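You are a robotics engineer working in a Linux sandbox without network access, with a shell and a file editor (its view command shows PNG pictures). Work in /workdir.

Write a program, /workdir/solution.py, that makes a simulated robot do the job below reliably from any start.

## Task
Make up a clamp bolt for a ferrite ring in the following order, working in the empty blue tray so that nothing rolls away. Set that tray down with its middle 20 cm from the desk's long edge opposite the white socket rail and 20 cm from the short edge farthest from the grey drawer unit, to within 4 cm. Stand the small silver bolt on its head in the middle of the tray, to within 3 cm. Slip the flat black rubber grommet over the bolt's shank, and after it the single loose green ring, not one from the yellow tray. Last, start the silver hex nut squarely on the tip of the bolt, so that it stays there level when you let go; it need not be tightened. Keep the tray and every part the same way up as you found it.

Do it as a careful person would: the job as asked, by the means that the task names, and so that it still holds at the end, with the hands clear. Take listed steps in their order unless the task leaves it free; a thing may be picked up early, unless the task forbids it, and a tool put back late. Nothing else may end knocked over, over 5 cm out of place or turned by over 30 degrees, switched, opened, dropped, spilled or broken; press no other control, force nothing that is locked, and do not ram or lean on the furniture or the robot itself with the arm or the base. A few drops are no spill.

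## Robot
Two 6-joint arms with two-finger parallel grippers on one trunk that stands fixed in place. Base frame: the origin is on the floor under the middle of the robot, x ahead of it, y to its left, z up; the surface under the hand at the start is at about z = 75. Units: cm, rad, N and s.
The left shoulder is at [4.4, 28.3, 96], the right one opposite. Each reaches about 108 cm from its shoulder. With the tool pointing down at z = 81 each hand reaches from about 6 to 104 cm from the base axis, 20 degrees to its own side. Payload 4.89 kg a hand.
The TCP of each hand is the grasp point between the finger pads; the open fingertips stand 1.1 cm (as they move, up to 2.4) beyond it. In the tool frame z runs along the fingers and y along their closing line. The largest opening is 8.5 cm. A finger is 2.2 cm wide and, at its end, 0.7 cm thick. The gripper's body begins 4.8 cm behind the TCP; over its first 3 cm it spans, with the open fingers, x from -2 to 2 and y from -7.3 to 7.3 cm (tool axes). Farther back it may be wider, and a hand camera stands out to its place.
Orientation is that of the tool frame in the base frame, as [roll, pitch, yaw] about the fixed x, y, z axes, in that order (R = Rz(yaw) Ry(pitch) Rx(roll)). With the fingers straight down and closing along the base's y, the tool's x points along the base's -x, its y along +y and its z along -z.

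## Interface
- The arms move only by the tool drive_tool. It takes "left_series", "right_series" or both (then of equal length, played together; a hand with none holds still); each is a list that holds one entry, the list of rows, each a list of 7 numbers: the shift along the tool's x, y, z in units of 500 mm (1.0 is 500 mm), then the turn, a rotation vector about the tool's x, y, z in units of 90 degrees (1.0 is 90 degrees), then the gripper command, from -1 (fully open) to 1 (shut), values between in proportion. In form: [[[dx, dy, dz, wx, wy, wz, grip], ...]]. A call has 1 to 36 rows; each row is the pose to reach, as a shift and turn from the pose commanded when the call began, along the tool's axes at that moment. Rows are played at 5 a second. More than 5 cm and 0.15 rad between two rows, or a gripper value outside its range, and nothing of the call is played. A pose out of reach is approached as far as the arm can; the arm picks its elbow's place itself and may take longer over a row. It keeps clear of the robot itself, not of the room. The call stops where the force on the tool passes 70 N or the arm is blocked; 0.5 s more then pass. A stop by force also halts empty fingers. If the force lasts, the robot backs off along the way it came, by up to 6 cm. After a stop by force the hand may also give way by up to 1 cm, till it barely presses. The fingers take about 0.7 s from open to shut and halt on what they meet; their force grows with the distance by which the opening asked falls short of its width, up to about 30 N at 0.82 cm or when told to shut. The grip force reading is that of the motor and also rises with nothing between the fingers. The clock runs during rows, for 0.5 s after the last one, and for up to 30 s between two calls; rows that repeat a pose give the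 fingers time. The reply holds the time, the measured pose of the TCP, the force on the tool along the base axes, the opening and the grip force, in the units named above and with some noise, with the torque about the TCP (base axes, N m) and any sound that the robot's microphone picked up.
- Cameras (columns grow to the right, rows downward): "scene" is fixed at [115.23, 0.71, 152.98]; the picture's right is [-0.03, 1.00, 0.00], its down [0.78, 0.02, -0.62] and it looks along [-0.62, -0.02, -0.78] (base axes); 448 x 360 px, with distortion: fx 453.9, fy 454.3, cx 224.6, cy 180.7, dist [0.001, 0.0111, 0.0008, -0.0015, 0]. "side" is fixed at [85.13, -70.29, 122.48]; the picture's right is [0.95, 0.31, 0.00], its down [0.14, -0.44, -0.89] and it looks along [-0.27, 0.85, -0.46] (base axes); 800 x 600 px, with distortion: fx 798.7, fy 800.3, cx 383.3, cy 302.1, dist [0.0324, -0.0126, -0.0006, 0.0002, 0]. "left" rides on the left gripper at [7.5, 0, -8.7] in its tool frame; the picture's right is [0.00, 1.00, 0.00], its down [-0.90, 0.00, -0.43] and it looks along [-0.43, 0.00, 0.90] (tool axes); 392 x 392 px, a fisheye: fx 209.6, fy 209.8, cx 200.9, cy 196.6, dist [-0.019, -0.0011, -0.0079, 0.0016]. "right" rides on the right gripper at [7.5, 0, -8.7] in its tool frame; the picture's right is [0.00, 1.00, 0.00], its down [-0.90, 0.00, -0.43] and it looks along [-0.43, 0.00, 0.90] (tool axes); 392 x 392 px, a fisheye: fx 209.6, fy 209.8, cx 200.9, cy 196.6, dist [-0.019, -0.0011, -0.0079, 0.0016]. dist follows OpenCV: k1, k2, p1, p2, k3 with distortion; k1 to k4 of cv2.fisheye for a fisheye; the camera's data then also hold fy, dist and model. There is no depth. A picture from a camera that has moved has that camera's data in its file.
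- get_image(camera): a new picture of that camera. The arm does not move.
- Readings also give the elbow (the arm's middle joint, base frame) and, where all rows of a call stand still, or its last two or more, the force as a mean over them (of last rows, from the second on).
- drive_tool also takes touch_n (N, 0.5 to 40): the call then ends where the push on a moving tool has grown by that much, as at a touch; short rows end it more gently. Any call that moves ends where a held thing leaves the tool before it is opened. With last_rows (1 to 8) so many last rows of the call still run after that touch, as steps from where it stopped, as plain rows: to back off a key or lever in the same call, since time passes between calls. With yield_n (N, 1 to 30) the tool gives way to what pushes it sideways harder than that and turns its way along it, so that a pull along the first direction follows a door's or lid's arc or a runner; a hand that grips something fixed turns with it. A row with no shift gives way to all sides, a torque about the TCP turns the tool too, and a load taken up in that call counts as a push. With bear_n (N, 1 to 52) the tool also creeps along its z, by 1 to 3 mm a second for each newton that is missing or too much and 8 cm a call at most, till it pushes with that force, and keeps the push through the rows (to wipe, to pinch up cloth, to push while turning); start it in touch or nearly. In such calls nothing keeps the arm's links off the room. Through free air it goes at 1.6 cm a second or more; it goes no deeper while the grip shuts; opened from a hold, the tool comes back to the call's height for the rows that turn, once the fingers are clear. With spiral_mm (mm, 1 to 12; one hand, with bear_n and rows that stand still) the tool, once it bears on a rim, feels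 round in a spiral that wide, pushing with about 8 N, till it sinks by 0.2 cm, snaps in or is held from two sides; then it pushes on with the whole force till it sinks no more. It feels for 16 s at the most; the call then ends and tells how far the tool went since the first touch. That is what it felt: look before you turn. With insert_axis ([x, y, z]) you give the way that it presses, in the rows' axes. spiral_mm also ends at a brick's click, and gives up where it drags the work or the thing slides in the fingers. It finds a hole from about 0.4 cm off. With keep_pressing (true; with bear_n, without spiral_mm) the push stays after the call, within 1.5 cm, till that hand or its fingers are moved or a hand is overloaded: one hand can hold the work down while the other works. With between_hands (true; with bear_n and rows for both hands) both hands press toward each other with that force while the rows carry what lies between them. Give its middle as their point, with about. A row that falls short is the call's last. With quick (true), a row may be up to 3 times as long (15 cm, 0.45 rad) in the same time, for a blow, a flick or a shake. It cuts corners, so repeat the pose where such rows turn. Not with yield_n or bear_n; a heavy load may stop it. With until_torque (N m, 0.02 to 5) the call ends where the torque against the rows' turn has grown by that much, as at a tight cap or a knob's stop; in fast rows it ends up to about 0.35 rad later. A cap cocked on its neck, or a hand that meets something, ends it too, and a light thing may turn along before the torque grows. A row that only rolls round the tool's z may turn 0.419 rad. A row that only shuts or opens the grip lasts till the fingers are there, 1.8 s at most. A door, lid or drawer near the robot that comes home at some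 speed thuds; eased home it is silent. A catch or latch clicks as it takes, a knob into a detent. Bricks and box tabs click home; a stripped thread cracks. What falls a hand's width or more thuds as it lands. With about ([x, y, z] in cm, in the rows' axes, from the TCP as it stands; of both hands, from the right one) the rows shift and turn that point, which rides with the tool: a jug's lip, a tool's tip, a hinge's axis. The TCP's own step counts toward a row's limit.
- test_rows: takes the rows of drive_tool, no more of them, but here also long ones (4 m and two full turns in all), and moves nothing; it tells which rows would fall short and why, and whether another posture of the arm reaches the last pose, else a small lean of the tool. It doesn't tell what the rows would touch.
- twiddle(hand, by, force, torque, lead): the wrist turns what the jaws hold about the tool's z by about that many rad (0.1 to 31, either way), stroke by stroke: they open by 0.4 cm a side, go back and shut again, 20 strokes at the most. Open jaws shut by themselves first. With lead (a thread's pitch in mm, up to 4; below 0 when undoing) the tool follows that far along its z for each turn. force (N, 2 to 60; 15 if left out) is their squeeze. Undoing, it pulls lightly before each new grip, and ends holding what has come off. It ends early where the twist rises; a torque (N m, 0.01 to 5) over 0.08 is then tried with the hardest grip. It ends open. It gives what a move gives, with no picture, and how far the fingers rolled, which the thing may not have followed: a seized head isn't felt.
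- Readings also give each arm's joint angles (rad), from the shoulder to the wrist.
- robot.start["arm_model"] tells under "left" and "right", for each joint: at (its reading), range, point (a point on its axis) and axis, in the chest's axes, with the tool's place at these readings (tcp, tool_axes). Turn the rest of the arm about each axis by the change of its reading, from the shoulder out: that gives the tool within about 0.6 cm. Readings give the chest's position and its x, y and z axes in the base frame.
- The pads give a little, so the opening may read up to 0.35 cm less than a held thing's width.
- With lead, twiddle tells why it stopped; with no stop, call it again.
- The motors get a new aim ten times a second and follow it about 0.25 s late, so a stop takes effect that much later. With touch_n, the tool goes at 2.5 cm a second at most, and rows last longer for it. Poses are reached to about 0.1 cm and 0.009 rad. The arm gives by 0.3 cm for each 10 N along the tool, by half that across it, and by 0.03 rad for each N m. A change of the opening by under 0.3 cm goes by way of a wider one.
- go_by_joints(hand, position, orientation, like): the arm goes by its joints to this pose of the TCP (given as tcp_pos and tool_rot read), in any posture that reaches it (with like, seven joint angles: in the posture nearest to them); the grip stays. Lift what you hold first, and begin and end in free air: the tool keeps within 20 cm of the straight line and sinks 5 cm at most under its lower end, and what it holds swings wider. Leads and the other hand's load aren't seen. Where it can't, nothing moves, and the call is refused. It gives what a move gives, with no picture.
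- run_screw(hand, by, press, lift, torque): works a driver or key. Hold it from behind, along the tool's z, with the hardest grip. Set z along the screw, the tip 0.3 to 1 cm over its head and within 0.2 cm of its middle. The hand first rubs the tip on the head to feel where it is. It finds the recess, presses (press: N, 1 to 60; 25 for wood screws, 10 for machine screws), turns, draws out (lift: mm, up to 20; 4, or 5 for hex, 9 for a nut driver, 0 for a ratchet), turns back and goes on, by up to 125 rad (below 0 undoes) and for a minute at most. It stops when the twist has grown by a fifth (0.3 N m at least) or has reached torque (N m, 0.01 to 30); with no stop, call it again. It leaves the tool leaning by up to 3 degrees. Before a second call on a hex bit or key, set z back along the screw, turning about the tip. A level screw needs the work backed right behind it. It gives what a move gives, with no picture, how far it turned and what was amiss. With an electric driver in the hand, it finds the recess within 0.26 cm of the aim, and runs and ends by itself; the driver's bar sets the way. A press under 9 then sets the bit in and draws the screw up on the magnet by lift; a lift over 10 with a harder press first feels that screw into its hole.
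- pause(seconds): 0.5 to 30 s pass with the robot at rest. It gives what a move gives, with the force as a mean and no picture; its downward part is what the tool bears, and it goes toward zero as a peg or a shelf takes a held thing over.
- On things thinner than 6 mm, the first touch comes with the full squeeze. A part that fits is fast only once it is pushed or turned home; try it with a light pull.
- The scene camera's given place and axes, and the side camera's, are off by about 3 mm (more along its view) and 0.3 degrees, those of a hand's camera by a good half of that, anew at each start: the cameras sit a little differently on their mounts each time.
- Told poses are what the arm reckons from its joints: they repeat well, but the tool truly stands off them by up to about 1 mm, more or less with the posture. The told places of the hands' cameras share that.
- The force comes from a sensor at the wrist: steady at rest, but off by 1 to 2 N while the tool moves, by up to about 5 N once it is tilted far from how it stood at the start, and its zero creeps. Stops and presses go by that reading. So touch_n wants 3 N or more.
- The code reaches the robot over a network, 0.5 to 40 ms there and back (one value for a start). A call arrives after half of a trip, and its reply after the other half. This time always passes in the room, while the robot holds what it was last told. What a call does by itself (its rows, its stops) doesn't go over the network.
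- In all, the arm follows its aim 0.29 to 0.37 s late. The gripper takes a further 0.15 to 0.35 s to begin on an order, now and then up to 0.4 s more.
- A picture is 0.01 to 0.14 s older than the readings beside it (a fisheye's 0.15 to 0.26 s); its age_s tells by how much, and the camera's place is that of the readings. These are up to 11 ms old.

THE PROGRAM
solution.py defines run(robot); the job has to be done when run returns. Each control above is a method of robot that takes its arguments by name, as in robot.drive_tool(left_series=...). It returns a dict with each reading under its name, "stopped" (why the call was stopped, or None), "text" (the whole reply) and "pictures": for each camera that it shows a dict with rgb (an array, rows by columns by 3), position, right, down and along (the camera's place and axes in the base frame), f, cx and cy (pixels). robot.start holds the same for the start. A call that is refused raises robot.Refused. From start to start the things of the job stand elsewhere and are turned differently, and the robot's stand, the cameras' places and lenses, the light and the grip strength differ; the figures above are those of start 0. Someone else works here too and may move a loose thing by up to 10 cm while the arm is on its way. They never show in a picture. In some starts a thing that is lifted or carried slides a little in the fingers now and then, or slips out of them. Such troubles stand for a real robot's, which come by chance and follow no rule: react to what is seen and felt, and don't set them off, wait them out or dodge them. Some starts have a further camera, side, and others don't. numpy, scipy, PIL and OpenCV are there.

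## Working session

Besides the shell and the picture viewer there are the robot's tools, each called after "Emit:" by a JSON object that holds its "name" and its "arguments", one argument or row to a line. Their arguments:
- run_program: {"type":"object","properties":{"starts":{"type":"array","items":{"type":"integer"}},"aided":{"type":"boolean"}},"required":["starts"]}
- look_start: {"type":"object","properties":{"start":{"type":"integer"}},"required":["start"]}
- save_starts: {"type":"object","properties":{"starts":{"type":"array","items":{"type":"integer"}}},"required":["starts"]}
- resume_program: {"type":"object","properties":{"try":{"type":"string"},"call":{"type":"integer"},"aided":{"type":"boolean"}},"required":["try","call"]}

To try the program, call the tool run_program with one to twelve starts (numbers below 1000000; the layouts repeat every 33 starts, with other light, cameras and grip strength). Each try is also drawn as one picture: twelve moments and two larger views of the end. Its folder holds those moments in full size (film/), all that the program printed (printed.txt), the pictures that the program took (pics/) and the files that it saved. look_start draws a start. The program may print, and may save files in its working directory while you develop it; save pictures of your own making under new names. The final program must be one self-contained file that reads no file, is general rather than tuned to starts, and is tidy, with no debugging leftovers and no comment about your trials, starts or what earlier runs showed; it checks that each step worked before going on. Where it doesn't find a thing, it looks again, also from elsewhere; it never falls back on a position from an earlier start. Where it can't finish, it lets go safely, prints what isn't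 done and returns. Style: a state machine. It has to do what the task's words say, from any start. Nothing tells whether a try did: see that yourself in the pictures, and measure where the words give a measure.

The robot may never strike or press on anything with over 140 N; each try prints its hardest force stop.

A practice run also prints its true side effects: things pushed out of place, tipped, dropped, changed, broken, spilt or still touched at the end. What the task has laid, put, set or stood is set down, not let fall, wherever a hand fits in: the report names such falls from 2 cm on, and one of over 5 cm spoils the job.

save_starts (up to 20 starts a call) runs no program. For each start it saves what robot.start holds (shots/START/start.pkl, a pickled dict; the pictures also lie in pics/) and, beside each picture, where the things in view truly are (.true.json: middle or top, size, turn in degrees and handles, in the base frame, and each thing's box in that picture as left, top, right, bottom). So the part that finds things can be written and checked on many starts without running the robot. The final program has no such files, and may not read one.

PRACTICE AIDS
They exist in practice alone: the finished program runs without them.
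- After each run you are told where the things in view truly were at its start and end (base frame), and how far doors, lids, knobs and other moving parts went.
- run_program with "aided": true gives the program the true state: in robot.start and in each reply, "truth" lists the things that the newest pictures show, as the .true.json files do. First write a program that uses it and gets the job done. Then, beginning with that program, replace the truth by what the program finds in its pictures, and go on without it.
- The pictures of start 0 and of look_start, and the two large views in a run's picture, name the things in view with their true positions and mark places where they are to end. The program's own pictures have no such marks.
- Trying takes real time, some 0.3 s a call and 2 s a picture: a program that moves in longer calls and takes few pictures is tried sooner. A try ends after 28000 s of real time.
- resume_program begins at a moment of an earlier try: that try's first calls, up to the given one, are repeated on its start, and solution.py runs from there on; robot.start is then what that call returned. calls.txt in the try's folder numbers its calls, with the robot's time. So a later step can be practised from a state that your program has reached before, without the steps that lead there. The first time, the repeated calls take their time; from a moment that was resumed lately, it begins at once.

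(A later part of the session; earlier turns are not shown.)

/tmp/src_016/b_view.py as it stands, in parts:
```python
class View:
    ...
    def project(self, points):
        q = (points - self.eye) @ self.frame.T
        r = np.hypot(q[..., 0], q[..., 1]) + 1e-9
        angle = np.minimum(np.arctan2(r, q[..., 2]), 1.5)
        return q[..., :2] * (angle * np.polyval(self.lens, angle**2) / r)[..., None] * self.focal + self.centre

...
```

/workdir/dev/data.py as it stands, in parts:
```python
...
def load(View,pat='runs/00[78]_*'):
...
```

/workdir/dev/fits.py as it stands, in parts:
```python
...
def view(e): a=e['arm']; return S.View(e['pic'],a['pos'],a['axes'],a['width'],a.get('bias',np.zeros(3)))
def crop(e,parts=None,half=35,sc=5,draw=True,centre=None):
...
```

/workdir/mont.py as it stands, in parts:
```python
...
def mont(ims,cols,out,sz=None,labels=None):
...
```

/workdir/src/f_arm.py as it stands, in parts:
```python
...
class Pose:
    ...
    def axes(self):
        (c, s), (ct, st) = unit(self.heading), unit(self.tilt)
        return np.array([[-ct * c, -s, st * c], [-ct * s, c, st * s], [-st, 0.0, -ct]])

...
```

```bash
cd /workdir; for s in 1 2 7; do echo == $s; grep -v "#" runs/018_start$s/trace.txt | cut -c1-210 | tail -n +8; done
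```

```text
== 1
[51 104s] lower right -0.03 err [0.01 0.01] F[0.1, 0.0, 0.8] h0.17 t-0.01
[54 113s] close True w0.56 gf27.6
[57 122s] lower right 0.02 err [ 0.02 -0.03] F[0.1, 0.6, 0.7] h0.35 t0.01
[59 126s] stand_bolt () -> INSPECT b(62.9,-6.2,76.2) g(82.6,0.1,75.2) n(52.2,-19.4,75.2) r(84.7,-12.6,75.5) t(63.1,-6.2,76.1)
[65 140s] PRINT held views [[-4.0, 6.0]] [0. 0. 0.]
[65 140s] PRINT held sight [62.84 -6.07] [[0.0, 0.0]]
[65 140s] inspect () -> ADD_GROMMET b(62.9,-6.2,76.2) g(82.6,0.1,75.2) n(52.2,-19.4,75.2) r(84.7,-12.6,75.5) t(63.1,-6.2,76.1)
[73 156s] lower right -0.01 err [0.01 0.02] F[0.2, 0.3, 1.2] h-0.35 t0.00
[76 166s] close True w0.56 gf27.8
[80 179s] close True w0.56 gf27.7
[88 194s] lower right -0.04 err [0.02 0.01] F[0.1, 0.2, 1.2] h1.05 t-0.00
[91 203s] close True w1.55 gf29.9
[95 216s] close True w1.55 gf29.7
[100 223s] PRINT held grommet [ 0.03 -0.    2.55] [-0.1   0.02] [-0.06 -0.02] 0.95 0.93
[115 245s] lower right 1.55 err [0.01 0.01] F[0.1, 0.3, 1.6] h0.35 t0.00
[115 245s] PRINT ADD_GROMMET: the grommet did not come down onto its seat
[118 253s] lower right -0.01 err [ 0.02 -0.02] F[0.1, 0.5, 1.1] h0.34 t0.00
[120 257s] let_go () -> INSPECT b(62.8,-6.1,76.2) g(66.4,-4.3,75.5) n(52.2,-19.4,75.2) r(84.7,-12.6,75.5) t(63.1,-6.2,76.1)
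[126 271s] PRINT held views [[2.0, -1.0]] [-0.04  0.06 -0.  ]
[126 271s] PRINT held sight [62.8  -6.04] [[0.0, 0.0]]
[126 271s] inspect () -> ADD_GROMMET b(62.8,-6.1,76.2) g(66.4,-4.3,75.5) n(52.2,-19.4,75.2) r(84.7,-12.6,75.5) t(63.1,-6.2,76.1)
[134 286s] lower right 0.0 err [-0.01 -0.  ] F[0.4, 0.3, 1.1] h-0.35 t-0.00
[137 296s] close True w0.56 gf28.2
[141 310s] close True w0.56 gf27.8
[149 326s] lower right 0.01 err [-0.    0.04] F[0.2, 0.0, 0.4] h-0.35 t-0.00
[152 335s] close True w1.61 gf29.4
[156 349s] close True w1.61 gf29.8
[161 355s] PRINT held grommet [-0.03  0.    2.53] [-0.16 -0.01] [0.06 0.04] 0.76 0.94
[163 360s] lower right 0.01 err [0.04 0.02] F[0.6, 0.2, 1.7] h0.34 t-0.00
[165 364s] mount ('grommet',) -> INSPECT b(62.8,-6.1,76.2) g(62.8,-6.1,75.9) n(52.2,-19.4,75.2) r(84.7,-12.6,75.5) t(63.1,-6.2,76.1)
[171 377s] PRINT held views [[-7.0, -1.0], [-3.0, -2.0]] [-0.02  0.04 -0.  ]
[171 377s] PRINT held sight [62.74 -6.07] [[4.0, 9.0], [4.0, 4.0]]
[171 377s] inspect () -> ADD_RING b(62.8,-6.1,76.2) g(62.8,-6.1,75.9) n(52.2,-19.4,75.2) r(84.7,-12.6,75.5) t(63.1,-6.2,76.1)
[181 395s] lower right -0.03 err [-0.05  0.04] F[0.3, 0.6, 1.0] h0.17 t-0.00
[184 404s] close True w2.39 gf27.6
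[189 411s] PRINT held ring [-0.05  0.    2.68] [-0.06  0.02] [-0.08  0.01] 0.82 0.82
[193 418s] lower right -0.01 err [0.04 0.02] F[0.8, 0.7, 1.8] h0.35 t-0.00
[195 422s] mount ('ring',) -> INSPECT b(62.8,-6.0,76.2) g(62.8,-6.1,75.9) n(52.2,-19.4,75.2) r(62.8,-6.0,76.6) t(63.1,-6.2,76.1)
[201 436s] PRINT held views [[-5.0, 1.0], [-7.0, -2.0], [3.0, -0.0]] [-0.05  0.02 -0.  ]
[201 436s] PRINT held sight [62.74 -6.05] [[6.0, 4.0], [7.0, 2.0], [11.0, 6.0]]
[201 436s] inspect () -> START_NUT b(62.8,-6.0,76.2) g(62.8,-6.1,75.9) n(52.2,-19.4,75.2) r(62.8,-6.0,76.6) t(63.1,-6.2,76.1)
[209 453s] lower right -0.04 err [ 0.03 -0.02] F[0.5, 0.1, 1.2] h-0.52 t0.00
[212 462s] close True w0.99 gf28.5
[216 476s] close True w0.99 gf29.6
[220 488s] close True w0.99 gf16.9
[225 495s] PRINT held nut [ 0.04 -0.    2.56] [ 0.47 -0.03] [-0.6   0.04] 0.69 0.83
[235 510s] lower right -0.03 err [-0.01 -0.  ] F[0.5, 0.2, 1.0] h0.35 t0.00
[237 514s] mount ('nut',) -> INSPECT b(62.8,-6.0,76.2) g(62.8,-6.1,75.9) n(62.8,-6.0,77.5) r(62.9,-6.0,76.6) t(63.1,-6.2,76.1)
[242 527s] PRINT held views [[1.0, 1.0], [1.0, 1.0], [1.0, 1.0], [-4.0, 1.0]] [-0.05  0.02 -0.  ]
[242 527s] PRINT held sight [62.76 -6.04] [[3.0, 9.0], [4.0, 7.0], [8.0, 11.0], [6.0, 6.0]]
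[242 527s] inspect () -> DONE b(62.8,-6.0,76.2) g(62.8,-6.1,75.9) n(62.8,-6.0,77.5) r(62.9,-6.0,76.6) t(63.1,-6.2,76.1)
== 2
[51 117s] lower right -0.03 err [ 0.05 -0.03] F[0.2, 0.9, 1.0] h0.70 t0.00
[54 127s] close True w0.6 gf19.9
[57 136s] lower right 0.05 err [ 0.03 -0.03] F[-0.1, 0.4, 1.0] h0.34 t0.00
[59 140s] stand_bolt () -> INSPECT b(67.7,-11.4,76.2) g(86.0,-9.9,75.2) n(85.7,-32.8,75.2) r(62.7,-31.6,75.5) t(67.9,-11.3,76.1)
[65 152s] PRINT held views [[-10.0, 3.0]] [0. 0. 0.]
[65 152s] PRINT held sight [ 67.71 -11.48] [[0.0, 0.0]]
[65 152s] inspect () -> ADD_GROMMET b(67.7,-11.4,76.2) g(86.0,-9.9,75.2) n(85.7,-32.8,75.2) r(62.7,-31.6,75.5) t(67.9,-11.3,76.1)
[73 168s] lower right 0.03 err [0.   0.01] F[-0.1, 1.3, 1.1] h-0.53 t-0.00
[76 178s] close True w0.6 gf20.5
[80 192s] close True w0.6 gf20.2
[88 207s] lower right -0.02 err [-0.02 -0.05] F[-0.5, 1.0, 0.9] h0.53 t-0.00
[91 216s] close True w1.6 gf21.7
[95 229s] close True w1.56 gf21.9
[100 237s] PRINT held grommet [ 0.01 -0.    2.52] [ 0.23 -0.05] [-0.13 -0.04] 0.79 0.87
[107 247s] lower right 1.63 err [0.06 0.03] F[-0.3, 0.8, 1.3] h0.35 t-0.00
[107 247s] PRINT ADD_GROMMET: the grommet did not come down onto its seat
[110 255s] lower right 0.05 err [-0.04  0.  ] F[0.2, 0.4, 0.0] h0.00 t-0.00
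[112 259s] let_go () -> INSPECT b(67.8,-11.5,76.2) g(64.1,-9.8,75.5) n(85.7,-32.8,75.2) r(62.7,-31.6,75.5) t(67.9,-11.3,76.1)
[118 272s] PRINT held views [[-0.0, 2.0]] [-0.1   0.03 -0.  ]
[118 272s] PRINT held sight [ 67.8  -11.58] [[0.0, 0.0]]
[118 272s] inspect () -> ADD_GROMMET b(67.8,-11.5,76.2) g(64.1,-9.8,75.5) n(85.7,-32.8,75.2) r(62.7,-31.6,75.5) t(67.9,-11.3,76.1)
[126 287s] lower right 0.01 err [ 0.03 -0.02] F[-0.6, 0.5, 1.0] h1.05 t-0.00
[129 297s] close True w0.6 gf19.9
[133 311s] close True w0.6 gf20.6
[141 326s] lower right 0.02 err [ 0.03 -0.02] F[0.7, 0.5, 0.6] h0.35 t0.00
[144 335s] close True w1.56 gf21.6
[148 348s] close True w1.56 gf21.8
[153 354s] PRINT held grommet [-0.02  0.    2.53] [-0.04 -0.03] [-0.04 -0.06] 0.94 0.85
[155 359s] lower right 0.0 err [0.05 0.04] F[-0.6, 0.5, 1.1] h0.18 t-0.00
[157 363s] mount ('grommet',) -> INSPECT b(67.9,-11.5,76.2) g(67.9,-11.5,75.9) n(85.7,-32.8,75.2) r(62.7,-31.6,75.5) t(67.9,-11.3,76.1)
[163 376s] PRINT held views [[-1.0, -1.0], [-3.0, -5.0]] [-0.11  0.05 -0.  ]
[163 376s] PRINT held sight [ 67.87 -11.53] [[2.0, -5.0], [4.0, -2.0]]
[163 376s] inspect () -> ADD_RING b(67.9,-11.5,76.2) g(67.9,-11.5,75.9) n(85.7,-32.8,75.2) r(62.7,-31.6,75.5) t(67.9,-11.3,76.1)
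[197 449s] lower right -0.0 err [0.06 0.01] F[0.5, 0.5, 0.7] h-0.87 t-0.00
[200 458s] close True w2.36 gf16.7
[205 464s] PRINT held ring [-0.05  0.    2.73] [ 0.07 -0.03] [-0.01 -0.06] 0.7 0.75
[211 475s] lower right -0.0 err [0.04 0.03] F[0.1, -0.2, 1.4] h0.18 t-0.00
[213 479s] mount ('ring',) -> INSPECT b(67.9,-11.5,76.2) g(67.9,-11.5,75.9) n(85.7,-32.8,75.2) r(67.9,-11.5,76.6) t(67.9,-11.3,76.1)
[219 493s] PRINT held views [[-0.0, -2.0], [-1.0, 0.0], [5.0, -3.0]] [-0.14 -0.   -0.  ]
[219 493s] PRINT held sight [ 67.88 -11.54] [[7.0, -5.0], [6.0, -0.0], [7.0, -7.0]]
[219 493s] inspect () -> START_NUT b(67.9,-11.5,76.2) g(67.9,-11.5,75.9) n(85.7,-32.8,75.2) r(67.9,-11.5,76.6) t(67.9,-11.3,76.1)
[227 510s] lower right -0.03 err [ 0.   -0.03] F[0.3, 0.6, 0.9] h0.43 t0.00
[230 519s] close True w1.0 gf17.9
[234 531s] close True w1.0 gf17.8
[238 544s] close True w1.0 gf18.0
[243 552s] PRINT held nut [-0.01  0.    2.53] [-0.01  0.06] [ 0.02 -0.14] 0.93 0.88
[247 558s] lower right 0.03 err [0.02 0.03] F[-0.4, 0.2, 1.1] h0.17 t0.00
[251 565s] lower right 0.01 err [ 0. -0.] F[-0.4, 0.3, 1.0] h0.17 t-0.00
[253 568s] mount ('nut',) -> INSPECT b(68.0,-11.5,76.2) g(68.0,-11.5,75.9) n(67.9,-11.5,77.5) r(67.9,-11.5,76.6) t(67.9,-11.3,76.1)
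[258 581s] PRINT held views [[3.0, -2.0], [3.0, -2.0], [3.0, -2.0], [1.0, -3.0]] [-0.14 -0.   -0.  ]
[258 581s] PRINT held sight [ 67.89 -11.55] [[8.0, 1.0], [6.0, 5.0], [8.0, -1.0], [8.0, -4.0]]
[258 581s] inspect () -> DONE b(68.0,-11.5,76.2) g(68.0,-11.5,75.9) n(67.9,-11.5,77.5) r(67.9,-11.5,76.6) t(67.9,-11.3,76.1)
== 7
[58 126s] lower left 0.06 err [ 0.01 -0.02] F[-1.3, -0.7, 1.8] h2.44 t-0.30
[61 136s] close True w0.6 gf28.8
[64 147s] lower left 0.11 err [ 0.03 -0.08] F[-1.1, -0.3, 1.0] h2.10 t-0.31
[66 151s] stand_bolt () -> INSPECT b(63.3,-7.3,76.2) g(97.0,-10.5,75.2) n(77.5,-21.0,75.2) r(75.9,1.1,75.5) t(63.8,-7.4,76.1)
[73 169s] PRINT held views [[12.0, -17.0]] [0. 0. 0.]
[73 169s] PRINT held sight [63.26 -7.34] [[0.0, 0.0]]
[73 169s] inspect () -> ADD_GROMMET b(63.3,-7.3,76.2) g(97.0,-10.5,75.2) n(77.5,-21.0,75.2) r(75.9,1.1,75.5) t(63.8,-7.4,76.1)
[84 196s] lower right 0.11 err [-0.02 -0.01] F[0.7, -0.1, 0.6] h-2.45 t-0.30
[87 205s] close True w1.56 gf18.7
[91 223s] lower right 0.16 err [-0.03  0.  ] F[1.1, -0.3, 0.2] h2.97 t-0.30
[93 227s] mount ('grommet',) -> INSPECT b(63.3,-7.3,76.2) g(66.3,-9.8,75.5) n(77.5,-21.0,75.2) r(75.9,1.1,75.5) t(63.8,-7.4,76.1)
[99 240s] PRINT held views [[-1.0, 2.0]] [ 0.12 -0.17 -0.  ]
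[99 240s] PRINT held sight [63.26 -7.33] [[0.0, 0.0]]
[99 240s] inspect () -> ADD_GROMMET b(63.3,-7.3,76.2) g(66.3,-9.8,75.5) n(77.5,-21.0,75.2) r(75.9,1.1,75.5) t(63.8,-7.4,76.1)
[107 255s] lower right 0.02 err [0.05 0.  ] F[0.7, 0.7, 1.2] h-0.35 t-0.00
[110 270s] close True w0.55 gf8.4
[114 284s] close True w0.55 gf29.0
[122 300s] lower right 0.04 err [0.03 0.02] F[0.3, -0.1, 1.1] h0.18 t0.01
[125 309s] close True w1.61 gf19.7
[129 323s] close True w1.61 gf18.3
[134 330s] PRINT held grommet [ 0.07 -0.    2.5 ] [ 0.02 -0.04] [-0.1   0.04] 0.95 0.93
[141 340s] lower right 1.6 err [0.02 0.02] F[0.6, -0.1, 1.5] h0.35 t0.00
[141 340s] PRINT ADD_GROMMET: the grommet did not come down onto its seat
[144 349s] lower right 0.02 err [ 0.03 -0.04] F[0.5, -0.2, 0.6] h-0.18 t-0.00
[146 353s] let_go () -> INSPECT b(63.3,-7.3,76.2) g(60.3,-4.9,75.5) n(77.5,-21.0,75.2) r(75.9,1.1,75.5) t(63.8,-7.4,76.1)
[152 366s] PRINT held views [[-2.0, -2.0]] [ 0.11 -0.16 -0.  ]
[152 366s] PRINT held sight [63.26 -7.31] [[0.0, 0.0]]
[152 366s] inspect () -> ADD_GROMMET b(63.3,-7.3,76.2) g(60.3,-4.9,75.5) n(77.5,-21.0,75.2) r(75.9,1.1,75.5) t(63.8,-7.4,76.1)
[160 381s] lower right 0.02 err [-0.01 -0.01] F[0.4, 0.6, 0.5] h1.05 t0.00
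[163 391s] close True w0.6 gf29.2
[167 405s] close True w0.6 gf29.1
[175 420s] lower right 0.03 err [0.01 0.03] F[-0.2, 0.7, 0.7] h0.18 t-0.01
[178 429s] close True w1.56 gf17.2
[182 442s] close True w1.56 gf19.5
[187 450s] PRINT held grommet [0.03 0.   2.57] [ 0.05 -0.04] [-0.06  0.04] 0.94 0.88
[189 455s] lower right 0.0 err [0.01 0.02] F[0.3, 0.0, 1.0] h0.35 t-0.00
[191 459s] mount ('grommet',) -> INSPECT b(63.4,-7.3,76.2) g(63.3,-7.2,75.9) n(77.5,-21.0,75.2) r(75.9,1.1,75.5) t(63.9,-7.4,76.1)
[197 472s] PRINT held views [[-3.0, -2.0], [-2.0, -4.0]] [ 0.09 -0.17 -0.  ]
[197 472s] PRINT held sight [63.34 -7.28] [[-3.0, 6.0], [-5.0, 11.0]]
[197 472s] inspect () -> ADD_RING b(63.4,-7.3,76.2) g(63.3,-7.2,75.9) n(77.5,-21.0,75.2) r(75.9,1.1,75.5) t(63.9,-7.4,76.1)
[207 490s] lower right -0.02 err [ 0.02 -0.02] F[0.2, 0.1, 0.3] h0.35 t-0.00
[210 499s] close True w2.37 gf16.8
[215 505s] PRINT held ring [-0.  -0.   2.7] [-0.04  0.01] [-0.03  0.04] 0.71 0.75
[217 510s] lower right -0.01 err [0. 0.] F[-0.1, 0.5, 1.3] h0.35 t-0.01
[219 514s] mount ('ring',) -> INSPECT b(63.4,-7.3,76.2) g(63.3,-7.2,75.9) n(77.5,-21.0,75.2) r(63.4,-7.2,76.6) t(63.9,-7.4,76.1)
[225 528s] PRINT held views [[-2.0, -1.0], [-3.0, 3.0], [4.0, -0.0]] [ 0.07 -0.21 -0.  ]
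[225 528s] PRINT held sight [63.33 -7.27] [[4.0, 5.0], [-2.0, 10.0], [7.0, 3.0]]
[225 528s] inspect () -> START_NUT b(63.4,-7.3,76.2) g(63.3,-7.2,75.9) n(77.5,-21.0,75.2) r(63.4,-7.2,76.6) t(63.9,-7.4,76.1)
[237 550s] lower right 0.01 err [0.01 0.02] F[-0.6, -0.2, 0.0] h0.74 t0.01
[240 558s] close True w0.99 gf19.4
[244 570s] close True w0.99 gf20.0
[248 583s] close True w0.99 gf20.1
[253 590s] PRINT held nut [-0.01 -0.    2.55] [ 0.06 -0.01] [0.02 0.04] 0.91 0.83
[257 596s] lower right 0.02 err [-0.02  0.01] F[0.2, 0.4, 0.7] h0.35 t0.00
[259 600s] mount ('nut',) -> INSPECT b(63.4,-7.2,76.2) g(63.3,-7.2,75.9) n(63.3,-7.2,77.5) r(63.4,-7.2,76.6) t(63.9,-7.4,76.1)
[264 613s] PRINT held views [[2.0, 1.0], [2.0, 1.0], [2.0, 1.0], [2.0, 0.0]] [ 0.07 -0.21 -0.  ]
[264 613s] PRINT held sight [63.34 -7.26] [[3.0, 10.0], [-3.0, 14.0], [6.0, 8.0], [-2.0, 10.0]]
[264 613s] inspect () -> DONE b(63.4,-7.2,76.2) g(63.3,-7.2,75.9) n(63.3,-7.2,77.5) r(63.4,-7.2,76.6) t(63.9,-7.4,76.1)
```

```bash
cd /workdir; for s in 3 5 6 9; do echo == $s; grep -v "  #" runs/018_start$s/trace.txt | cut -c1-190 | tail -n +8 | head -60; done
```

```text
== 3
[64 124s] lower left -0.03 err [-0.03  0.01] F[0.2, 0.1, 1.1] h-0.17 t-0.00
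[67 134s] close True w0.6 gf32.2
[70 146s] lower left -0.02 err [-0.01  0.03] F[0.2, -0.1, 1.0] h-0.53 t0.00
[72 150s] stand_bolt () -> INSPECT b(57.1,-7.6,76.2) g(76.7,-6.4,75.2) n(72.4,-5.7,75.2) r(83.0,-26.7,75.5) t(57.2,-7.8,76.1)
[79 167s] PRINT held views [[20.0, -9.0]] [0. 0. 0.]
[79 167s] PRINT held sight [57.06 -7.68] [[0.0, 0.0]]
[79 167s] inspect () -> ADD_GROMMET b(57.1,-7.6,76.2) g(76.7,-6.4,75.2) n(72.4,-5.7,75.2) r(83.0,-26.7,75.5) t(57.2,-7.8,76.1)
[87 183s] lower right -0.05 err [ 0.02 -0.01] F[0.4, 0.0, 1.2] h-0.35 t-0.01
[90 192s] close True w0.56 gf31.8
[94 206s] close True w0.56 gf32.1
[102 221s] lower right -0.1 err [-0.01  0.05] F[0.1, -0.2, 0.8] h0.53 t-0.00
[105 230s] close True w1.59 gf21.9
[109 243s] close True w1.56 gf21.4
[114 250s] PRINT held grommet [ 0.03 -0.    2.51] [-0.04 -0.01] [-0.06 -0.03] 0.95 0.9
[117 255s] lower right 1.55 err [0.06 0.02] F[-0.3, -0.1, 2.1] h0.35 t-0.00
[117 255s] PRINT ADD_GROMMET: the grommet did not come down onto its seat
[120 263s] lower right -0.02 err [ 0.02 -0.04] F[0.3, 0.6, 1.4] h-0.00 t0.00
[122 267s] let_go () -> INSPECT b(57.1,-7.6,76.2) g(54.0,-5.3,75.5) n(72.4,-5.7,75.2) r(83.0,-26.7,75.5) t(57.2,-7.8,76.1)
[128 279s] PRINT held views [[1.0, 1.0]] [ 0.2  -0.09  0.  ]
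[128 279s] PRINT held sight [57.11 -7.65] [[0.0, 0.0]]
[128 279s] inspect () -> ADD_GROMMET b(57.1,-7.6,76.2) g(54.0,-5.3,75.5) n(72.4,-5.7,75.2) r(83.0,-26.7,75.5) t(57.2,-7.8,76.1)
[136 294s] lower right -0.04 err [-0.03 -0.01] F[-0.1, 0.0, 1.5] h1.05 t0.00
[139 308s] close True w0.6 gf10.1
[143 322s] close True w0.6 gf31.6
[151 338s] lower right -0.03 err [ 0.02 -0.01] F[0.7, 0.2, 1.0] h0.18 t-0.01
[154 346s] close True w1.59 gf19.1
[158 359s] close True w1.59 gf21.4
[162 366s] SLIDE grommet [0.57 0.98 3.18] tilt 17 w 1.0
[162 366s] STOP stopped in row 16 (right hand): the held thing left the tool; the commanded pose is now the measured one _elbow: [26.09, -33.4, 132.39] right joints allow a turn about the to
[162 366s] PRINT ADD_GROMMET: the load slipped out of the fingers
[164 370s] let_go () -> INSPECT b(57.3,-7.6,76.2) g(56.3,-6.9,75.7,T17) n(72.4,-5.7,75.2) r(83.0,-26.7,75.5) t(57.2,-7.8,76.1)
[169 382s] PRINT held views [[-1.0, -0.0]] [ 0.21 -0.07  0.  ]
[169 382s] PRINT held sight [57.26 -7.61] [[0.0, 0.0]]
[169 382s] inspect () -> ADD_GROMMET b(57.3,-7.6,76.2) g(56.3,-6.9,75.7,T17) n(72.4,-5.7,75.2) r(83.0,-26.7,75.5) t(57.2,-7.8,76.1)
[249 544s] PRINT ADD_GROMMET: the grommet is nowhere to be seen
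[251 548s] let_go () -> INSPECT b(57.3,-7.6,76.2) g(56.3,-6.9,75.7,T17) n(72.4,-5.7,75.2) r(83.0,-26.7,75.5) t(57.2,-7.8,76.1)
[256 560s] PRINT held views [[3.0, 1.0]] [ 0.2  -0.07  0.  ]
[256 560s] PRINT held sight [57.29 -7.65] [[0.0, 0.0]]
[256 560s] inspect () -> ADD_GROMMET b(57.3,-7.6,76.2) g(56.3,-6.9,75.7,T17) n(72.4,-5.7,75.2) r(83.0,-26.7,75.5) t(57.2,-7.8,76.1)
[348 746s] PRINT ADD_GROMMET: the grommet is nowhere to be seen
[350 750s] let_go () -> INSPECT b(57.3,-7.6,76.2) g(56.3,-6.9,75.7,T17) n(72.4,-5.7,75.2) r(83.0,-26.7,75.5) t(57.2,-7.8,76.1)
[355 762s] PRINT held views [[0.0, -2.0]] [ 0.23 -0.06 -0.  ]
[355 762s] PRINT held sight [57.29 -7.64] [[0.0, 0.0]]
[355 762s] inspect () -> ADD_GROMMET b(57.3,-7.6,76.2) g(56.3,-6.9,75.7,T17) n(72.4,-5.7,75.2) r(83.0,-26.7,75.5) t(57.2,-7.8,76.1)
[447 952s] PRINT ADD_GROMMET: the grommet is nowhere to be seen
[449 956s] let_go () -> INSPECT b(57.3,-7.6,76.2) g(56.3,-6.9,75.7,T17) n(72.4,-5.7,75.2) r(83.0,-26.7,75.5) t(57.2,-7.8,76.1)
[454 968s] PRINT held views [[9.0, -1.0]] [ 0.23 -0.08 -0.  ]
[454 968s] PRINT held sight [57.28 -7.71] [[0.0, 0.0]]
[454 968s] inspect () -> ADD_GROMMET b(57.3,-7.6,76.2) g(56.3,-6.9,75.7,T17) n(72.4,-5.7,75.2) r(83.0,-26.7,75.5) t(57.2,-7.8,76.1)
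[543 1146s] PRINT ADD_GROMMET: the grommet is nowhere to be seen
[545 1150s] let_go () -> INSPECT b(57.3,-7.6,76.2) g(56.3,-6.9,75.7,T17) n(72.4,-5.7,75.2) r(83.0,-26.7,75.5) t(57.2,-7.8,76.1)
[550 1162s] PRINT held views [[-7.0, -0.0]] [ 0.32 -0.09 -0.  ]
[550 1162s] PRINT held sight [57.25 -7.64] [[0.0, 0.0]]
[550 1162s] inspect () -> ADD_GROMMET b(57.3,-7.6,76.2) g(56.3,-6.9,75.7,T17) n(72.4,-5.7,75.2) r(83.0,-26.7,75.5) t(57.2,-7.8,76.1)
[552 1168s] PRINT Not done: grommet, ring, nut
== 5
[53 105s] lower right -0.03 err [-0.  0.] F[-0.6, 0.0, 1.2] h-0.01 t-0.00
[56 115s] close True w0.59 gf22.7
[59 124s] lower right 0.04 err [-0.02 -0.05] F[-0.5, -0.2, 0.6] h0.35 t0.01
[61 128s] stand_bolt () -> INSPECT b(63.6,-6.6,76.2) g(92.8,24.9,75.2) n(69.7,-33.4,75.2) r(89.0,-0.9,75.5) t(63.5,-6.8,76.1)
[67 141s] PRINT held views [[16.0, 17.0]] [0. 0. 0.]
[67 141s] PRINT held sight [63.61 -6.72] [[0.0, 0.0]]
[67 141s] inspect () -> ADD_GROMMET b(63.6,-6.6,76.2) g(92.8,24.9,75.2) n(69.7,-33.4,75.2) r(89.0,-0.9,75.5) t(63.5,-6.8,76.1)
[102 212s] lower left None err [ 0.01 -0.02] F[-1.2, -1.0, 3.3] h0.01 t0.00
[102 212s] PRINT ADD_GROMMET: the fingers did not get down beside the grommet
[104 216s] let_go () -> INSPECT b(63.6,-6.6,76.2) g(92.8,24.9,75.2) n(69.7,-33.4,75.2) r(89.0,-0.9,75.5) t(63.5,-6.8,76.1)
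[111 232s] PRINT held views [[-1.0, -1.0]] [0.16 0.17 0.  ]
[111 232s] PRINT held sight [63.61 -6.71] [[0.0, 0.0]]
[111 232s] inspect () -> ADD_GROMMET b(63.6,-6.6,76.2) g(92.8,24.9,75.2) n(69.7,-33.4,75.2) r(89.0,-0.9,75.5) t(63.5,-6.8,76.1)
[120 252s] lower left -0.06 err [-0.06 -0.  ] F[0.4, -1.0, 1.4] h-0.00 t-0.01
[123 261s] close True w1.55 gf24.1
[125 266s] SLIDE grommet [-6.19  8.49  3.15] tilt 0 w 0.99
[125 266s] STOP stopped in row 11 (left hand): the held thing left the tool; the commanded pose is now the measured one 6.91, 137.7] left joints allow a turn about the tool's z of: [2.967, -
[125 266s] PRINT ADD_GROMMET: the load slipped out of the fingers
[126 268s] SLIDE grommet [-0.    0.21  0.23] tilt 0 w 2.01
[127 270s] let_go () -> INSPECT b(63.6,-6.6,76.2) g(85.2,17.9,75.2) n(69.7,-33.4,75.2) r(89.0,-0.9,75.5) t(63.5,-6.8,76.1)
[133 285s] PRINT held views [[-1.0, 1.0]] [0.15 0.16 0.  ]
[133 285s] PRINT held sight [63.61 -6.71] [[0.0, 0.0]]
[133 285s] inspect () -> ADD_GROMMET b(63.6,-6.6,76.2) g(85.2,17.9,75.2) n(69.7,-33.4,75.2) r(89.0,-0.9,75.5) t(63.5,-6.8,76.1)
[168 356s] lower left None err [ 0.02 -0.04] F[-1.2, -0.1, 3.2] h-0.00 t0.01
[168 356s] PRINT ADD_GROMMET: the fingers did not get down beside the grommet
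[170 360s] let_go () -> INSPECT b(63.6,-6.6,76.2) g(85.2,17.9,75.2) n(69.7,-33.4,75.2) r(89.0,-0.9,75.5) t(63.5,-6.8,76.1)
[177 376s] PRINT held views [[0.0, 0.0]] [0.14 0.17 0.  ]
[177 376s] PRINT held sight [63.62 -6.73] [[0.0, 0.0]]
[177 376s] inspect () -> ADD_GROMMET b(63.6,-6.6,76.2) g(85.2,17.9,75.2) n(69.7,-33.4,75.2) r(89.0,-0.9,75.5) t(63.5,-6.8,76.1)
[186 395s] lower left -0.07 err [ 0.01 -0.01] F[-0.6, -0.3, 0.5] h-0.00 t0.00
[189 403s] close True w1.55 gf23.9
[191 408s] SLIDE grommet [-5.05  9.31  3.4 ] tilt 180 w 0.99
[191 408s] STOP stopped in row 11 (left hand): the held thing left the tool; the commanded pose is now the measured one , 137.71] left joints allow a turn about the tool's z of: [2.967, -2.9
[191 408s] PRINT ADD_GROMMET: the load slipped out of the fingers
[193 412s] let_go () -> INSPECT b(63.6,-6.6,76.2) g(76.7,10.4,75.2,T180) n(69.7,-33.4,75.2) r(89.0,-0.9,75.5) t(63.5,-6.8,76.1)
[199 427s] PRINT held views [[1.0, -2.0]] [0.15 0.17 0.  ]
[199 427s] PRINT held sight [63.62 -6.71] [[0.0, 0.0]]
[199 427s] inspect () -> ADD_GROMMET b(63.6,-6.6,76.2) g(76.7,10.4,75.2,T180) n(69.7,-33.4,75.2) r(89.0,-0.9,75.5) t(63.5,-6.8,76.1)
[235 504s] lower right 0.0 err [-0.01 -0.04] F[-0.4, 0.5, 1.0] h-0.35 t-0.00
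[238 514s] close True w0.59 gf22.3
[242 527s] close True w0.59 gf22.1
[250 543s] lower right -0.02 err [0.03 0.04] F[-0.7, 0.4, 0.9] h-0.17 t-0.00
[253 552s] close True w1.55 gf23.3
[257 565s] close True w1.55 gf23.9
[262 572s] PRINT held grommet [ 0.02 -0.    2.56] [0.03 0.01] [-0.01 -0.03] 0.85 0.92
[268 583s] lower right -0.01 err [0.05 0.01] F[-1.1, 0.5, 1.3] h0.35 t0.00
[270 587s] mount ('grommet',) -> INSPECT b(63.6,-6.7,76.2) g(63.6,-6.7,75.9,T180) n(69.7,-33.4,75.2) r(89.0,-0.9,75.5) t(63.5,-6.8,76.1)
[276 600s] PRINT held views [[-2.0, 3.0], [-5.0, 2.0]] [0.15 0.16 0.  ]
[276 600s] PRINT held sight [63.59 -6.75] [[1.0, -3.0], [5.0, -4.0]]
[276 600s] inspect () -> ADD_RING b(63.6,-6.7,76.2) g(63.6,-6.7,75.9,T180) n(69.7,-33.4,75.2) r(89.0,-0.9,75.5) t(63.5,-6.8,76.1)
[287 620s] lower right 0.05 err [ 0.02 -0.01] F[0.1, 0.2, 0.5] h-1.92 t-0.20
[290 629s] close True w2.38 gf22.7
[293 639s] lower right 0.11 err [-0.01  0.01] F[-1.1, -0.3, 1.2] h-0.87 t-0.20
[295 643s] mount ('ring',) -> INSPECT b(63.6,-6.7,76.2) g(63.6,-6.7,75.9,T180) n(69.7,-33.4,75.2) r(59.9,-5.0,75.7) t(63.5,-6.8,76.1)
[301 654s] PRINT held views [[3.0, 1.0], [1.0, -1.0]] [0.1  0.17 0.  ]
[301 654s] PRINT held sight [63.59 -6.76] [[0.0, -2.0], [2.0, -3.0]]
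[301 654s] inspect () -> ADD_RING b(63.6,-6.7,76.2) g(63.6,-6.7,75.9,T180) n(69.7,-33.4,75.2) r(59.9,-5.0,75.7) t(63.5,-6.8,76.1)
[309 669s] lower right 0.02 err [ 0.02 -0.02] F[-0.9, 0.0, 0.4] h-0.17 t-0.00
[312 678s] close True w2.41 gf22.7
[317 683s] PRINT held ring [-0.05  0.    2.74] [ 0.01 -0.03] [0.04 0.  ] 0.87 0.78
== 6
[51 117s] lower right 0.05 err [0. 0.] F[0.1, -0.2, 1.2] h0.18 t0.00
[54 126s] close True w0.58 gf41.3
[57 136s] lower right 0.11 err [0.03 0.06] F[0.1, -0.2, 0.6] h0.34 t0.00
[59 140s] stand_bolt () -> INSPECT b(65.9,-3.3,76.2) g(92.7,11.1,75.2) n(95.4,-17.4,75.2) r(88.7,-24.2,75.5) t(66.0,-3.6,76.1)
[65 152s] PRINT held views [[-6.0, 4.0]] [0. 0. 0.]
[65 152s] PRINT held sight [65.97 -3.41] [[0.0, 0.0]]
[65 152s] inspect () -> ADD_GROMMET b(65.9,-3.3,76.2) g(92.7,11.1,75.2) n(95.4,-17.4,75.2) r(88.7,-24.2,75.5) t(66.0,-3.6,76.1)
[74 173s] lower left -0.04 err [ 0.03 -0.02] F[-0.3, -1.0, 1.5] h1.92 t-0.19
[77 182s] close True w1.57 gf24.8
[80 192s] lower left 0.01 err [ 0.04 -0.09] F[-0.3, -0.9, 1.7] h2.09 t-0.20
[82 196s] mount ('grommet',) -> INSPECT b(65.9,-3.3,76.2) g(63.3,-0.5,75.5) n(95.4,-17.4,75.2) r(88.7,-24.2,75.5) t(66.0,-3.6,76.1)
[89 214s] PRINT held views [[-1.0, -2.0]] [-0.06  0.04  0.  ]
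[89 214s] PRINT held sight [65.95 -3.44] [[0.0, 0.0]]
[89 214s] inspect () -> ADD_GROMMET b(65.9,-3.3,76.2) g(63.3,-0.5,75.5) n(95.4,-17.4,75.2) r(88.7,-24.2,75.5) t(66.0,-3.6,76.1)
[97 229s] lower right 0.07 err [0.05 0.02] F[0.1, -0.4, 1.2] h1.05 t0.00
[100 238s] close True w0.58 gf41.6
[104 252s] close True w0.58 gf41.5
[110 261s] PRINT ADD_GROMMET: the grommet is no longer where it was
[112 265s] let_go () -> INSPECT b(65.9,-3.3,76.2) g(66.0,0.9,75.5) n(95.4,-17.4,75.2) r(88.7,-24.2,75.5) t(66.0,-3.5,76.1)
[117 276s] PRINT held views [[1.0, -1.0]] [-0.07  0.02  0.  ]
[117 276s] PRINT held sight [65.97 -3.42] [[0.0, 0.0]]
[117 276s] inspect () -> ADD_GROMMET b(65.9,-3.3,76.2) g(66.0,0.9,75.5) n(95.4,-17.4,75.2) r(88.7,-24.2,75.5) t(66.0,-3.5,76.1)
[190 423s] PRINT ADD_GROMMET: the grommet is nowhere to be seen
[192 427s] let_go () -> INSPECT b(65.9,-3.3,76.2) g(66.0,0.9,75.5) n(95.4,-17.4,75.2) r(88.7,-24.2,75.5) t(66.0,-3.5,76.1)
[197 438s] PRINT held views [[3.0, 2.0]] [-0.06  0.01  0.  ]
[197 438s] PRINT held sight [66.   -3.41] [[0.0, 0.0]]
[197 438s] inspect () -> ADD_GROMMET b(65.9,-3.3,76.2) g(66.0,0.9,75.5) n(95.4,-17.4,75.2) r(88.7,-24.2,75.5) t(66.0,-3.5,76.1)
[264 571s] PRINT ADD_GROMMET: the grommet is nowhere to be seen
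[266 576s] let_go () -> INSPECT b(65.9,-3.3,76.2) g(66.0,0.9,75.5) n(95.4,-17.4,75.2) r(88.7,-24.2,75.5) t(66.0,-3.5,76.1)
[271 587s] PRINT held views [[-5.0, -2.0]] [-0.03  0.03  0.  ]
[271 587s] PRINT held sight [65.96 -3.42] [[0.0, 0.0]]
[271 587s] inspect () -> ADD_GROMMET b(65.9,-3.3,76.2) g(66.0,0.9,75.5) n(95.4,-17.4,75.2) r(88.7,-24.2,75.5) t(66.0,-3.5,76.1)
[340 721s] PRINT ADD_GROMMET: the grommet is nowhere to be seen
[342 726s] let_go () -> INSPECT b(65.9,-3.3,76.2) g(66.0,0.9,75.5) n(95.4,-17.4,75.2) r(88.7,-24.2,75.5) t(66.0,-3.5,76.1)
[347 736s] PRINT held views [[1.0, -1.0]] [-0.09  0.01  0.  ]
[347 736s] PRINT held sight [65.96 -3.41] [[0.0, 0.0]]
[347 736s] inspect () -> ADD_GROMMET b(65.9,-3.3,76.2) g(66.0,0.9,75.5) n(95.4,-17.4,75.2) r(88.7,-24.2,75.5) t(66.0,-3.5,76.1)
[418 869s] PRINT ADD_GROMMET: the grommet is nowhere to be seen
[420 873s] let_go () -> INSPECT b(65.9,-3.3,76.2) g(66.0,0.9,75.5) n(95.4,-17.4,75.2) r(88.7,-24.2,75.5) t(66.0,-3.5,76.1)
[425 885s] PRINT held views [[2.0, 1.0]] [-0.08  0.    0.  ]
[425 885s] PRINT held sight [65.99 -3.4 ] [[0.0, 0.0]]
[425 885s] inspect () -> ADD_GROMMET b(65.9,-3.3,76.2) g(66.0,0.9,75.5) n(95.4,-17.4,75.2) r(88.7,-24.2,75.5) t(66.0,-3.5,76.1)
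[427 891s] PRINT Not done: grommet, ring, nut
== 9
[56 110s] lower right 0.01 err [ 0.03 -0.08] F[0.1, 0.2, 0.4] h-0.27 t-0.00
[58 114s] set_tray () -> INSPECT b(72.9,-17.2,76.0) g(92.8,-12.2,75.2) n(61.4,-24.0,75.2) r(92.2,-18.1,75.5) t(56.5,-7.5,76.1)
[61 118s] inspect () -> STAND_BOLT b(72.9,-17.2,76.0) g(92.8,-12.2,75.2) n(61.4,-24.0,75.2) r(92.2,-18.1,75.5) t(56.5,-7.5,76.1)
[68 130s] lower right -0.04 err [ 0.02 -0.  ] F[0.2, 0.3, 0.3] h0.17 t-0.00
[71 139s] close True w0.56 gf27.2
[74 146s] SLIDE bolt [ 1.34 -1.94  2.35] tilt 97 w 0.0
[74 146s] STOP stopped in row 10 (right hand): the held thing left the tool; the commanded pose is now the measured one t_elbow: [26.21, -33.21, 132.31] right joints allow a turn about the t
[74 146s] PRINT STAND_BOLT: the load slipped out of the fingers
[76 150s] let_go () -> INSPECT b(55.7,-9.9,75.7,T97) g(92.8,-12.2,75.2) n(61.4,-24.0,75.2) r(92.2,-18.1,75.5) t(56.5,-7.5,76.1)
[78 152s] inspect () -> STAND_BOLT b(55.7,-9.9,75.7,T97) g(92.8,-12.2,75.2) n(61.4,-24.0,75.2) r(92.2,-18.1,75.5) t(56.5,-7.5,76.1)
[171 342s] PRINT STAND_BOLT: the bolt is nowhere to be seen
[173 346s] let_go () -> INSPECT b(55.7,-9.9,75.7,T97) g(92.8,-12.2,75.2) n(61.4,-24.0,75.2) r(92.2,-18.1,75.5) t(56.5,-7.5,76.1)
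[175 349s] inspect () -> STAND_BOLT b(55.7,-9.9,75.7,T97) g(92.8,-12.2,75.2) n(61.4,-24.0,75.2) r(92.2,-18.1,75.5) t(56.5,-7.5,76.1)
[259 513s] PRINT STAND_BOLT: the bolt is nowhere to be seen
[261 517s] let_go () -> INSPECT b(55.7,-9.9,75.7,T97) g(92.8,-12.2,75.2) n(61.4,-24.0,75.2) r(92.2,-18.1,75.5) t(56.5,-7.5,76.1)
[263 520s] inspect () -> STAND_BOLT b(55.7,-9.9,75.7,T97) g(92.8,-12.2,75.2) n(61.4,-24.0,75.2) r(92.2,-18.1,75.5) t(56.5,-7.5,76.1)
[347 683s] PRINT STAND_BOLT: the bolt is nowhere to be seen
[349 687s] let_go () -> INSPECT b(55.7,-9.9,75.7,T97) g(92.8,-12.2,75.2) n(61.4,-24.0,75.2) r(92.2,-18.1,75.5) t(56.5,-7.5,76.1)
[351 690s] inspect () -> STAND_BOLT b(55.7,-9.9,75.7,T97) g(92.8,-12.2,75.2) n(61.4,-24.0,75.2) r(92.2,-18.1,75.5) t(56.5,-7.5,76.1)
[438 862s] PRINT STAND_BOLT: the bolt is nowhere to be seen
[440 866s] let_go () -> INSPECT b(55.7,-9.9,75.7,T97) g(92.8,-12.2,75.2) n(61.4,-24.0,75.2) r(92.2,-18.1,75.5) t(56.5,-7.5,76.1)
[442 871s] inspect () -> STAND_BOLT b(55.7,-9.9,75.7,T97) g(92.8,-12.2,75.2) n(61.4,-24.0,75.2) r(92.2,-18.1,75.5) t(56.5,-7.5,76.1)
[524 1035s] PRINT STAND_BOLT: the bolt is nowhere to be seen
[526 1039s] let_go () -> INSPECT b(55.7,-9.9,75.7,T97) g(92.8,-12.2,75.2) n(61.4,-24.0,75.2) r(92.2,-18.1,75.5) t(56.5,-7.5,76.1)
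[528 1042s] inspect () -> STAND_BOLT b(55.7,-9.9,75.7,T97) g(92.8,-12.2,75.2) n(61.4,-24.0,75.2) r(92.2,-18.1,75.5) t(56.5,-7.5,76.1)
[529 1047s] PRINT Not done: bolt, grommet, ring, nut
```

```bash
cd /workdir; for s in 1 2 7 3; do grep "seen_in_hand" runs/018_start$s/trace.txt | grep grommet | cut -c1-120; echo; done; sed -n 100,116p runs/018_start1/calls.txt | cut -c1-260
```

```text
[97 218s]   #23 mount/seen_in_hand grommetH(82.63,0.15) m0.96
[97 218s]   #23 mount/seen_in_hand grommetH(82.63,0.15) m0.95
[100 223s]   #24 mount/seen_in_hand grommetH(62.92,-6.10) m0.93
[100 223s]   #24 mount/seen_in_hand grommetH(62.92,-6.10) m0.93
[158 350s]   #30 mount/seen_in_hand grommetH(66.37,-4.14) m0.76
[158 350s]   #30 mount/seen_in_hand grommetH(66.37,-4.14) m0.76
[161 355s]   #31 mount/seen_in_hand grommetH(62.88,-6.01) m0.93
[161 355s]   #31 mount/seen_in_hand grommetH(62.88,-6.01) m0.94

[97 230s]   #22 mount/seen_in_hand grommetH(86.18,-10.06) m0.79
[97 230s]   #22 mount/seen_in_hand grommetH(86.18,-10.06) m0.79
[100 237s]   #23 mount/seen_in_hand grommetH(67.69,-11.66) m0.87
[100 237s]   #23 mount/seen_in_hand grommetH(67.69,-11.66) m0.87
[150 349s]   #29 mount/seen_in_hand grommetH(64.12,-10.00) m0.95
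[150 349s]   #29 mount/seen_in_hand grommetH(64.12,-10.00) m0.94
[153 354s]   #30 mount/seen_in_hand grommetH(67.98,-11.61) m0.85
[153 354s]   #30 mount/seen_in_hand grommetH(67.98,-11.62) m0.85

[131 324s]   #28 mount/seen_in_hand grommetH(66.34,-9.82) m0.94
[131 324s]   #28 mount/seen_in_hand grommetH(66.35,-9.82) m0.95
[134 330s]   #29 mount/seen_in_hand grommetH(63.37,-7.30) m0.93
[134 330s]   #29 mount/seen_in_hand grommetH(63.37,-7.30) m0.93
[184 444s]   #35 mount/seen_in_hand grommetH(60.32,-4.93) m0.95
[184 444s]   #35 mount/seen_in_hand grommetH(60.32,-4.93) m0.94
[187 450s]   #36 mount/seen_in_hand grommetH(63.30,-7.30) m0.88
[187 450s]   #36 mount/seen_in_hand grommetH(63.30,-7.30) m0.88

[111 244s]   #29 mount/seen_in_hand grommetH(76.80,-6.48) m0.95
[111 244s]   #29 mount/seen_in_hand grommetH(76.80,-6.48) m0.95
[114 250s]   #30 mount/seen_in_hand grommetH(57.08,-7.71) m0.89
[114 250s]   #30 mount/seen_in_hand grommetH(57.09,-7.73) m0.90
[160 360s]   #36 mount/seen_in_hand grommetH(53.98,-5.29) m0.94
[160 360s]   #36 mount/seen_in_hand grommetH(53.99,-5.29) m0.93

100 223.1 s get_image
101 224.6 s drive_tool
102 226.1 s drive_tool
103 227.6 s drive_tool
104 229.0 s drive_tool
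105 230.5 s drive_tool
106 232.0 s drive_tool
107 233.4 s drive_tool
108 234.9 s drive_tool
109 236.4 s drive_tool
110 237.8 s drive_tool
111 239.3 s drive_tool
112 240.8 s drive_tool
113 242.2 s drive_tool
114 243.9 s drive_tool
115 245.1 s drive_tool
116 246.8 s drive_tool
```

```bash
cd /workdir; cat > /tmp/a.py <<'E'
from dev.fits import *
ims=[];lab=[]
for run,idx in (('018_start1',(23,24,30,31)),('018_start2',(22,23,29,30)),('018_start7',(28,29,35,36))):
    L=pickle.load(open(f'runs/{run}/log.pkl','rb'))
    for i in idx:
        e=L[i]; v=view(e); c=v.project(v.tcp+v.axes@[0,0,2.2]).round().astype(int)
        ims.append(crop(e,[],26,6,False,centre=c)); lab.append(f'{run} {i} {c}')
mont(ims,4,'/tmp/v.png',labels=lab)
E
python /tmp/a.py 2>&1 | tail -3 || true; PYTHONPATH=. python /tmp/a.py
```

```text
Traceback (most recent call last):
  File "/tmp/a.py", line 1, in <module>
    from dev.fits import *
  File "/workdir/dev/fits.py", line 1, in <module>
    import sys,pickle,numpy as np,cv2
ModuleNotFoundError: No module named 'cv2'
```

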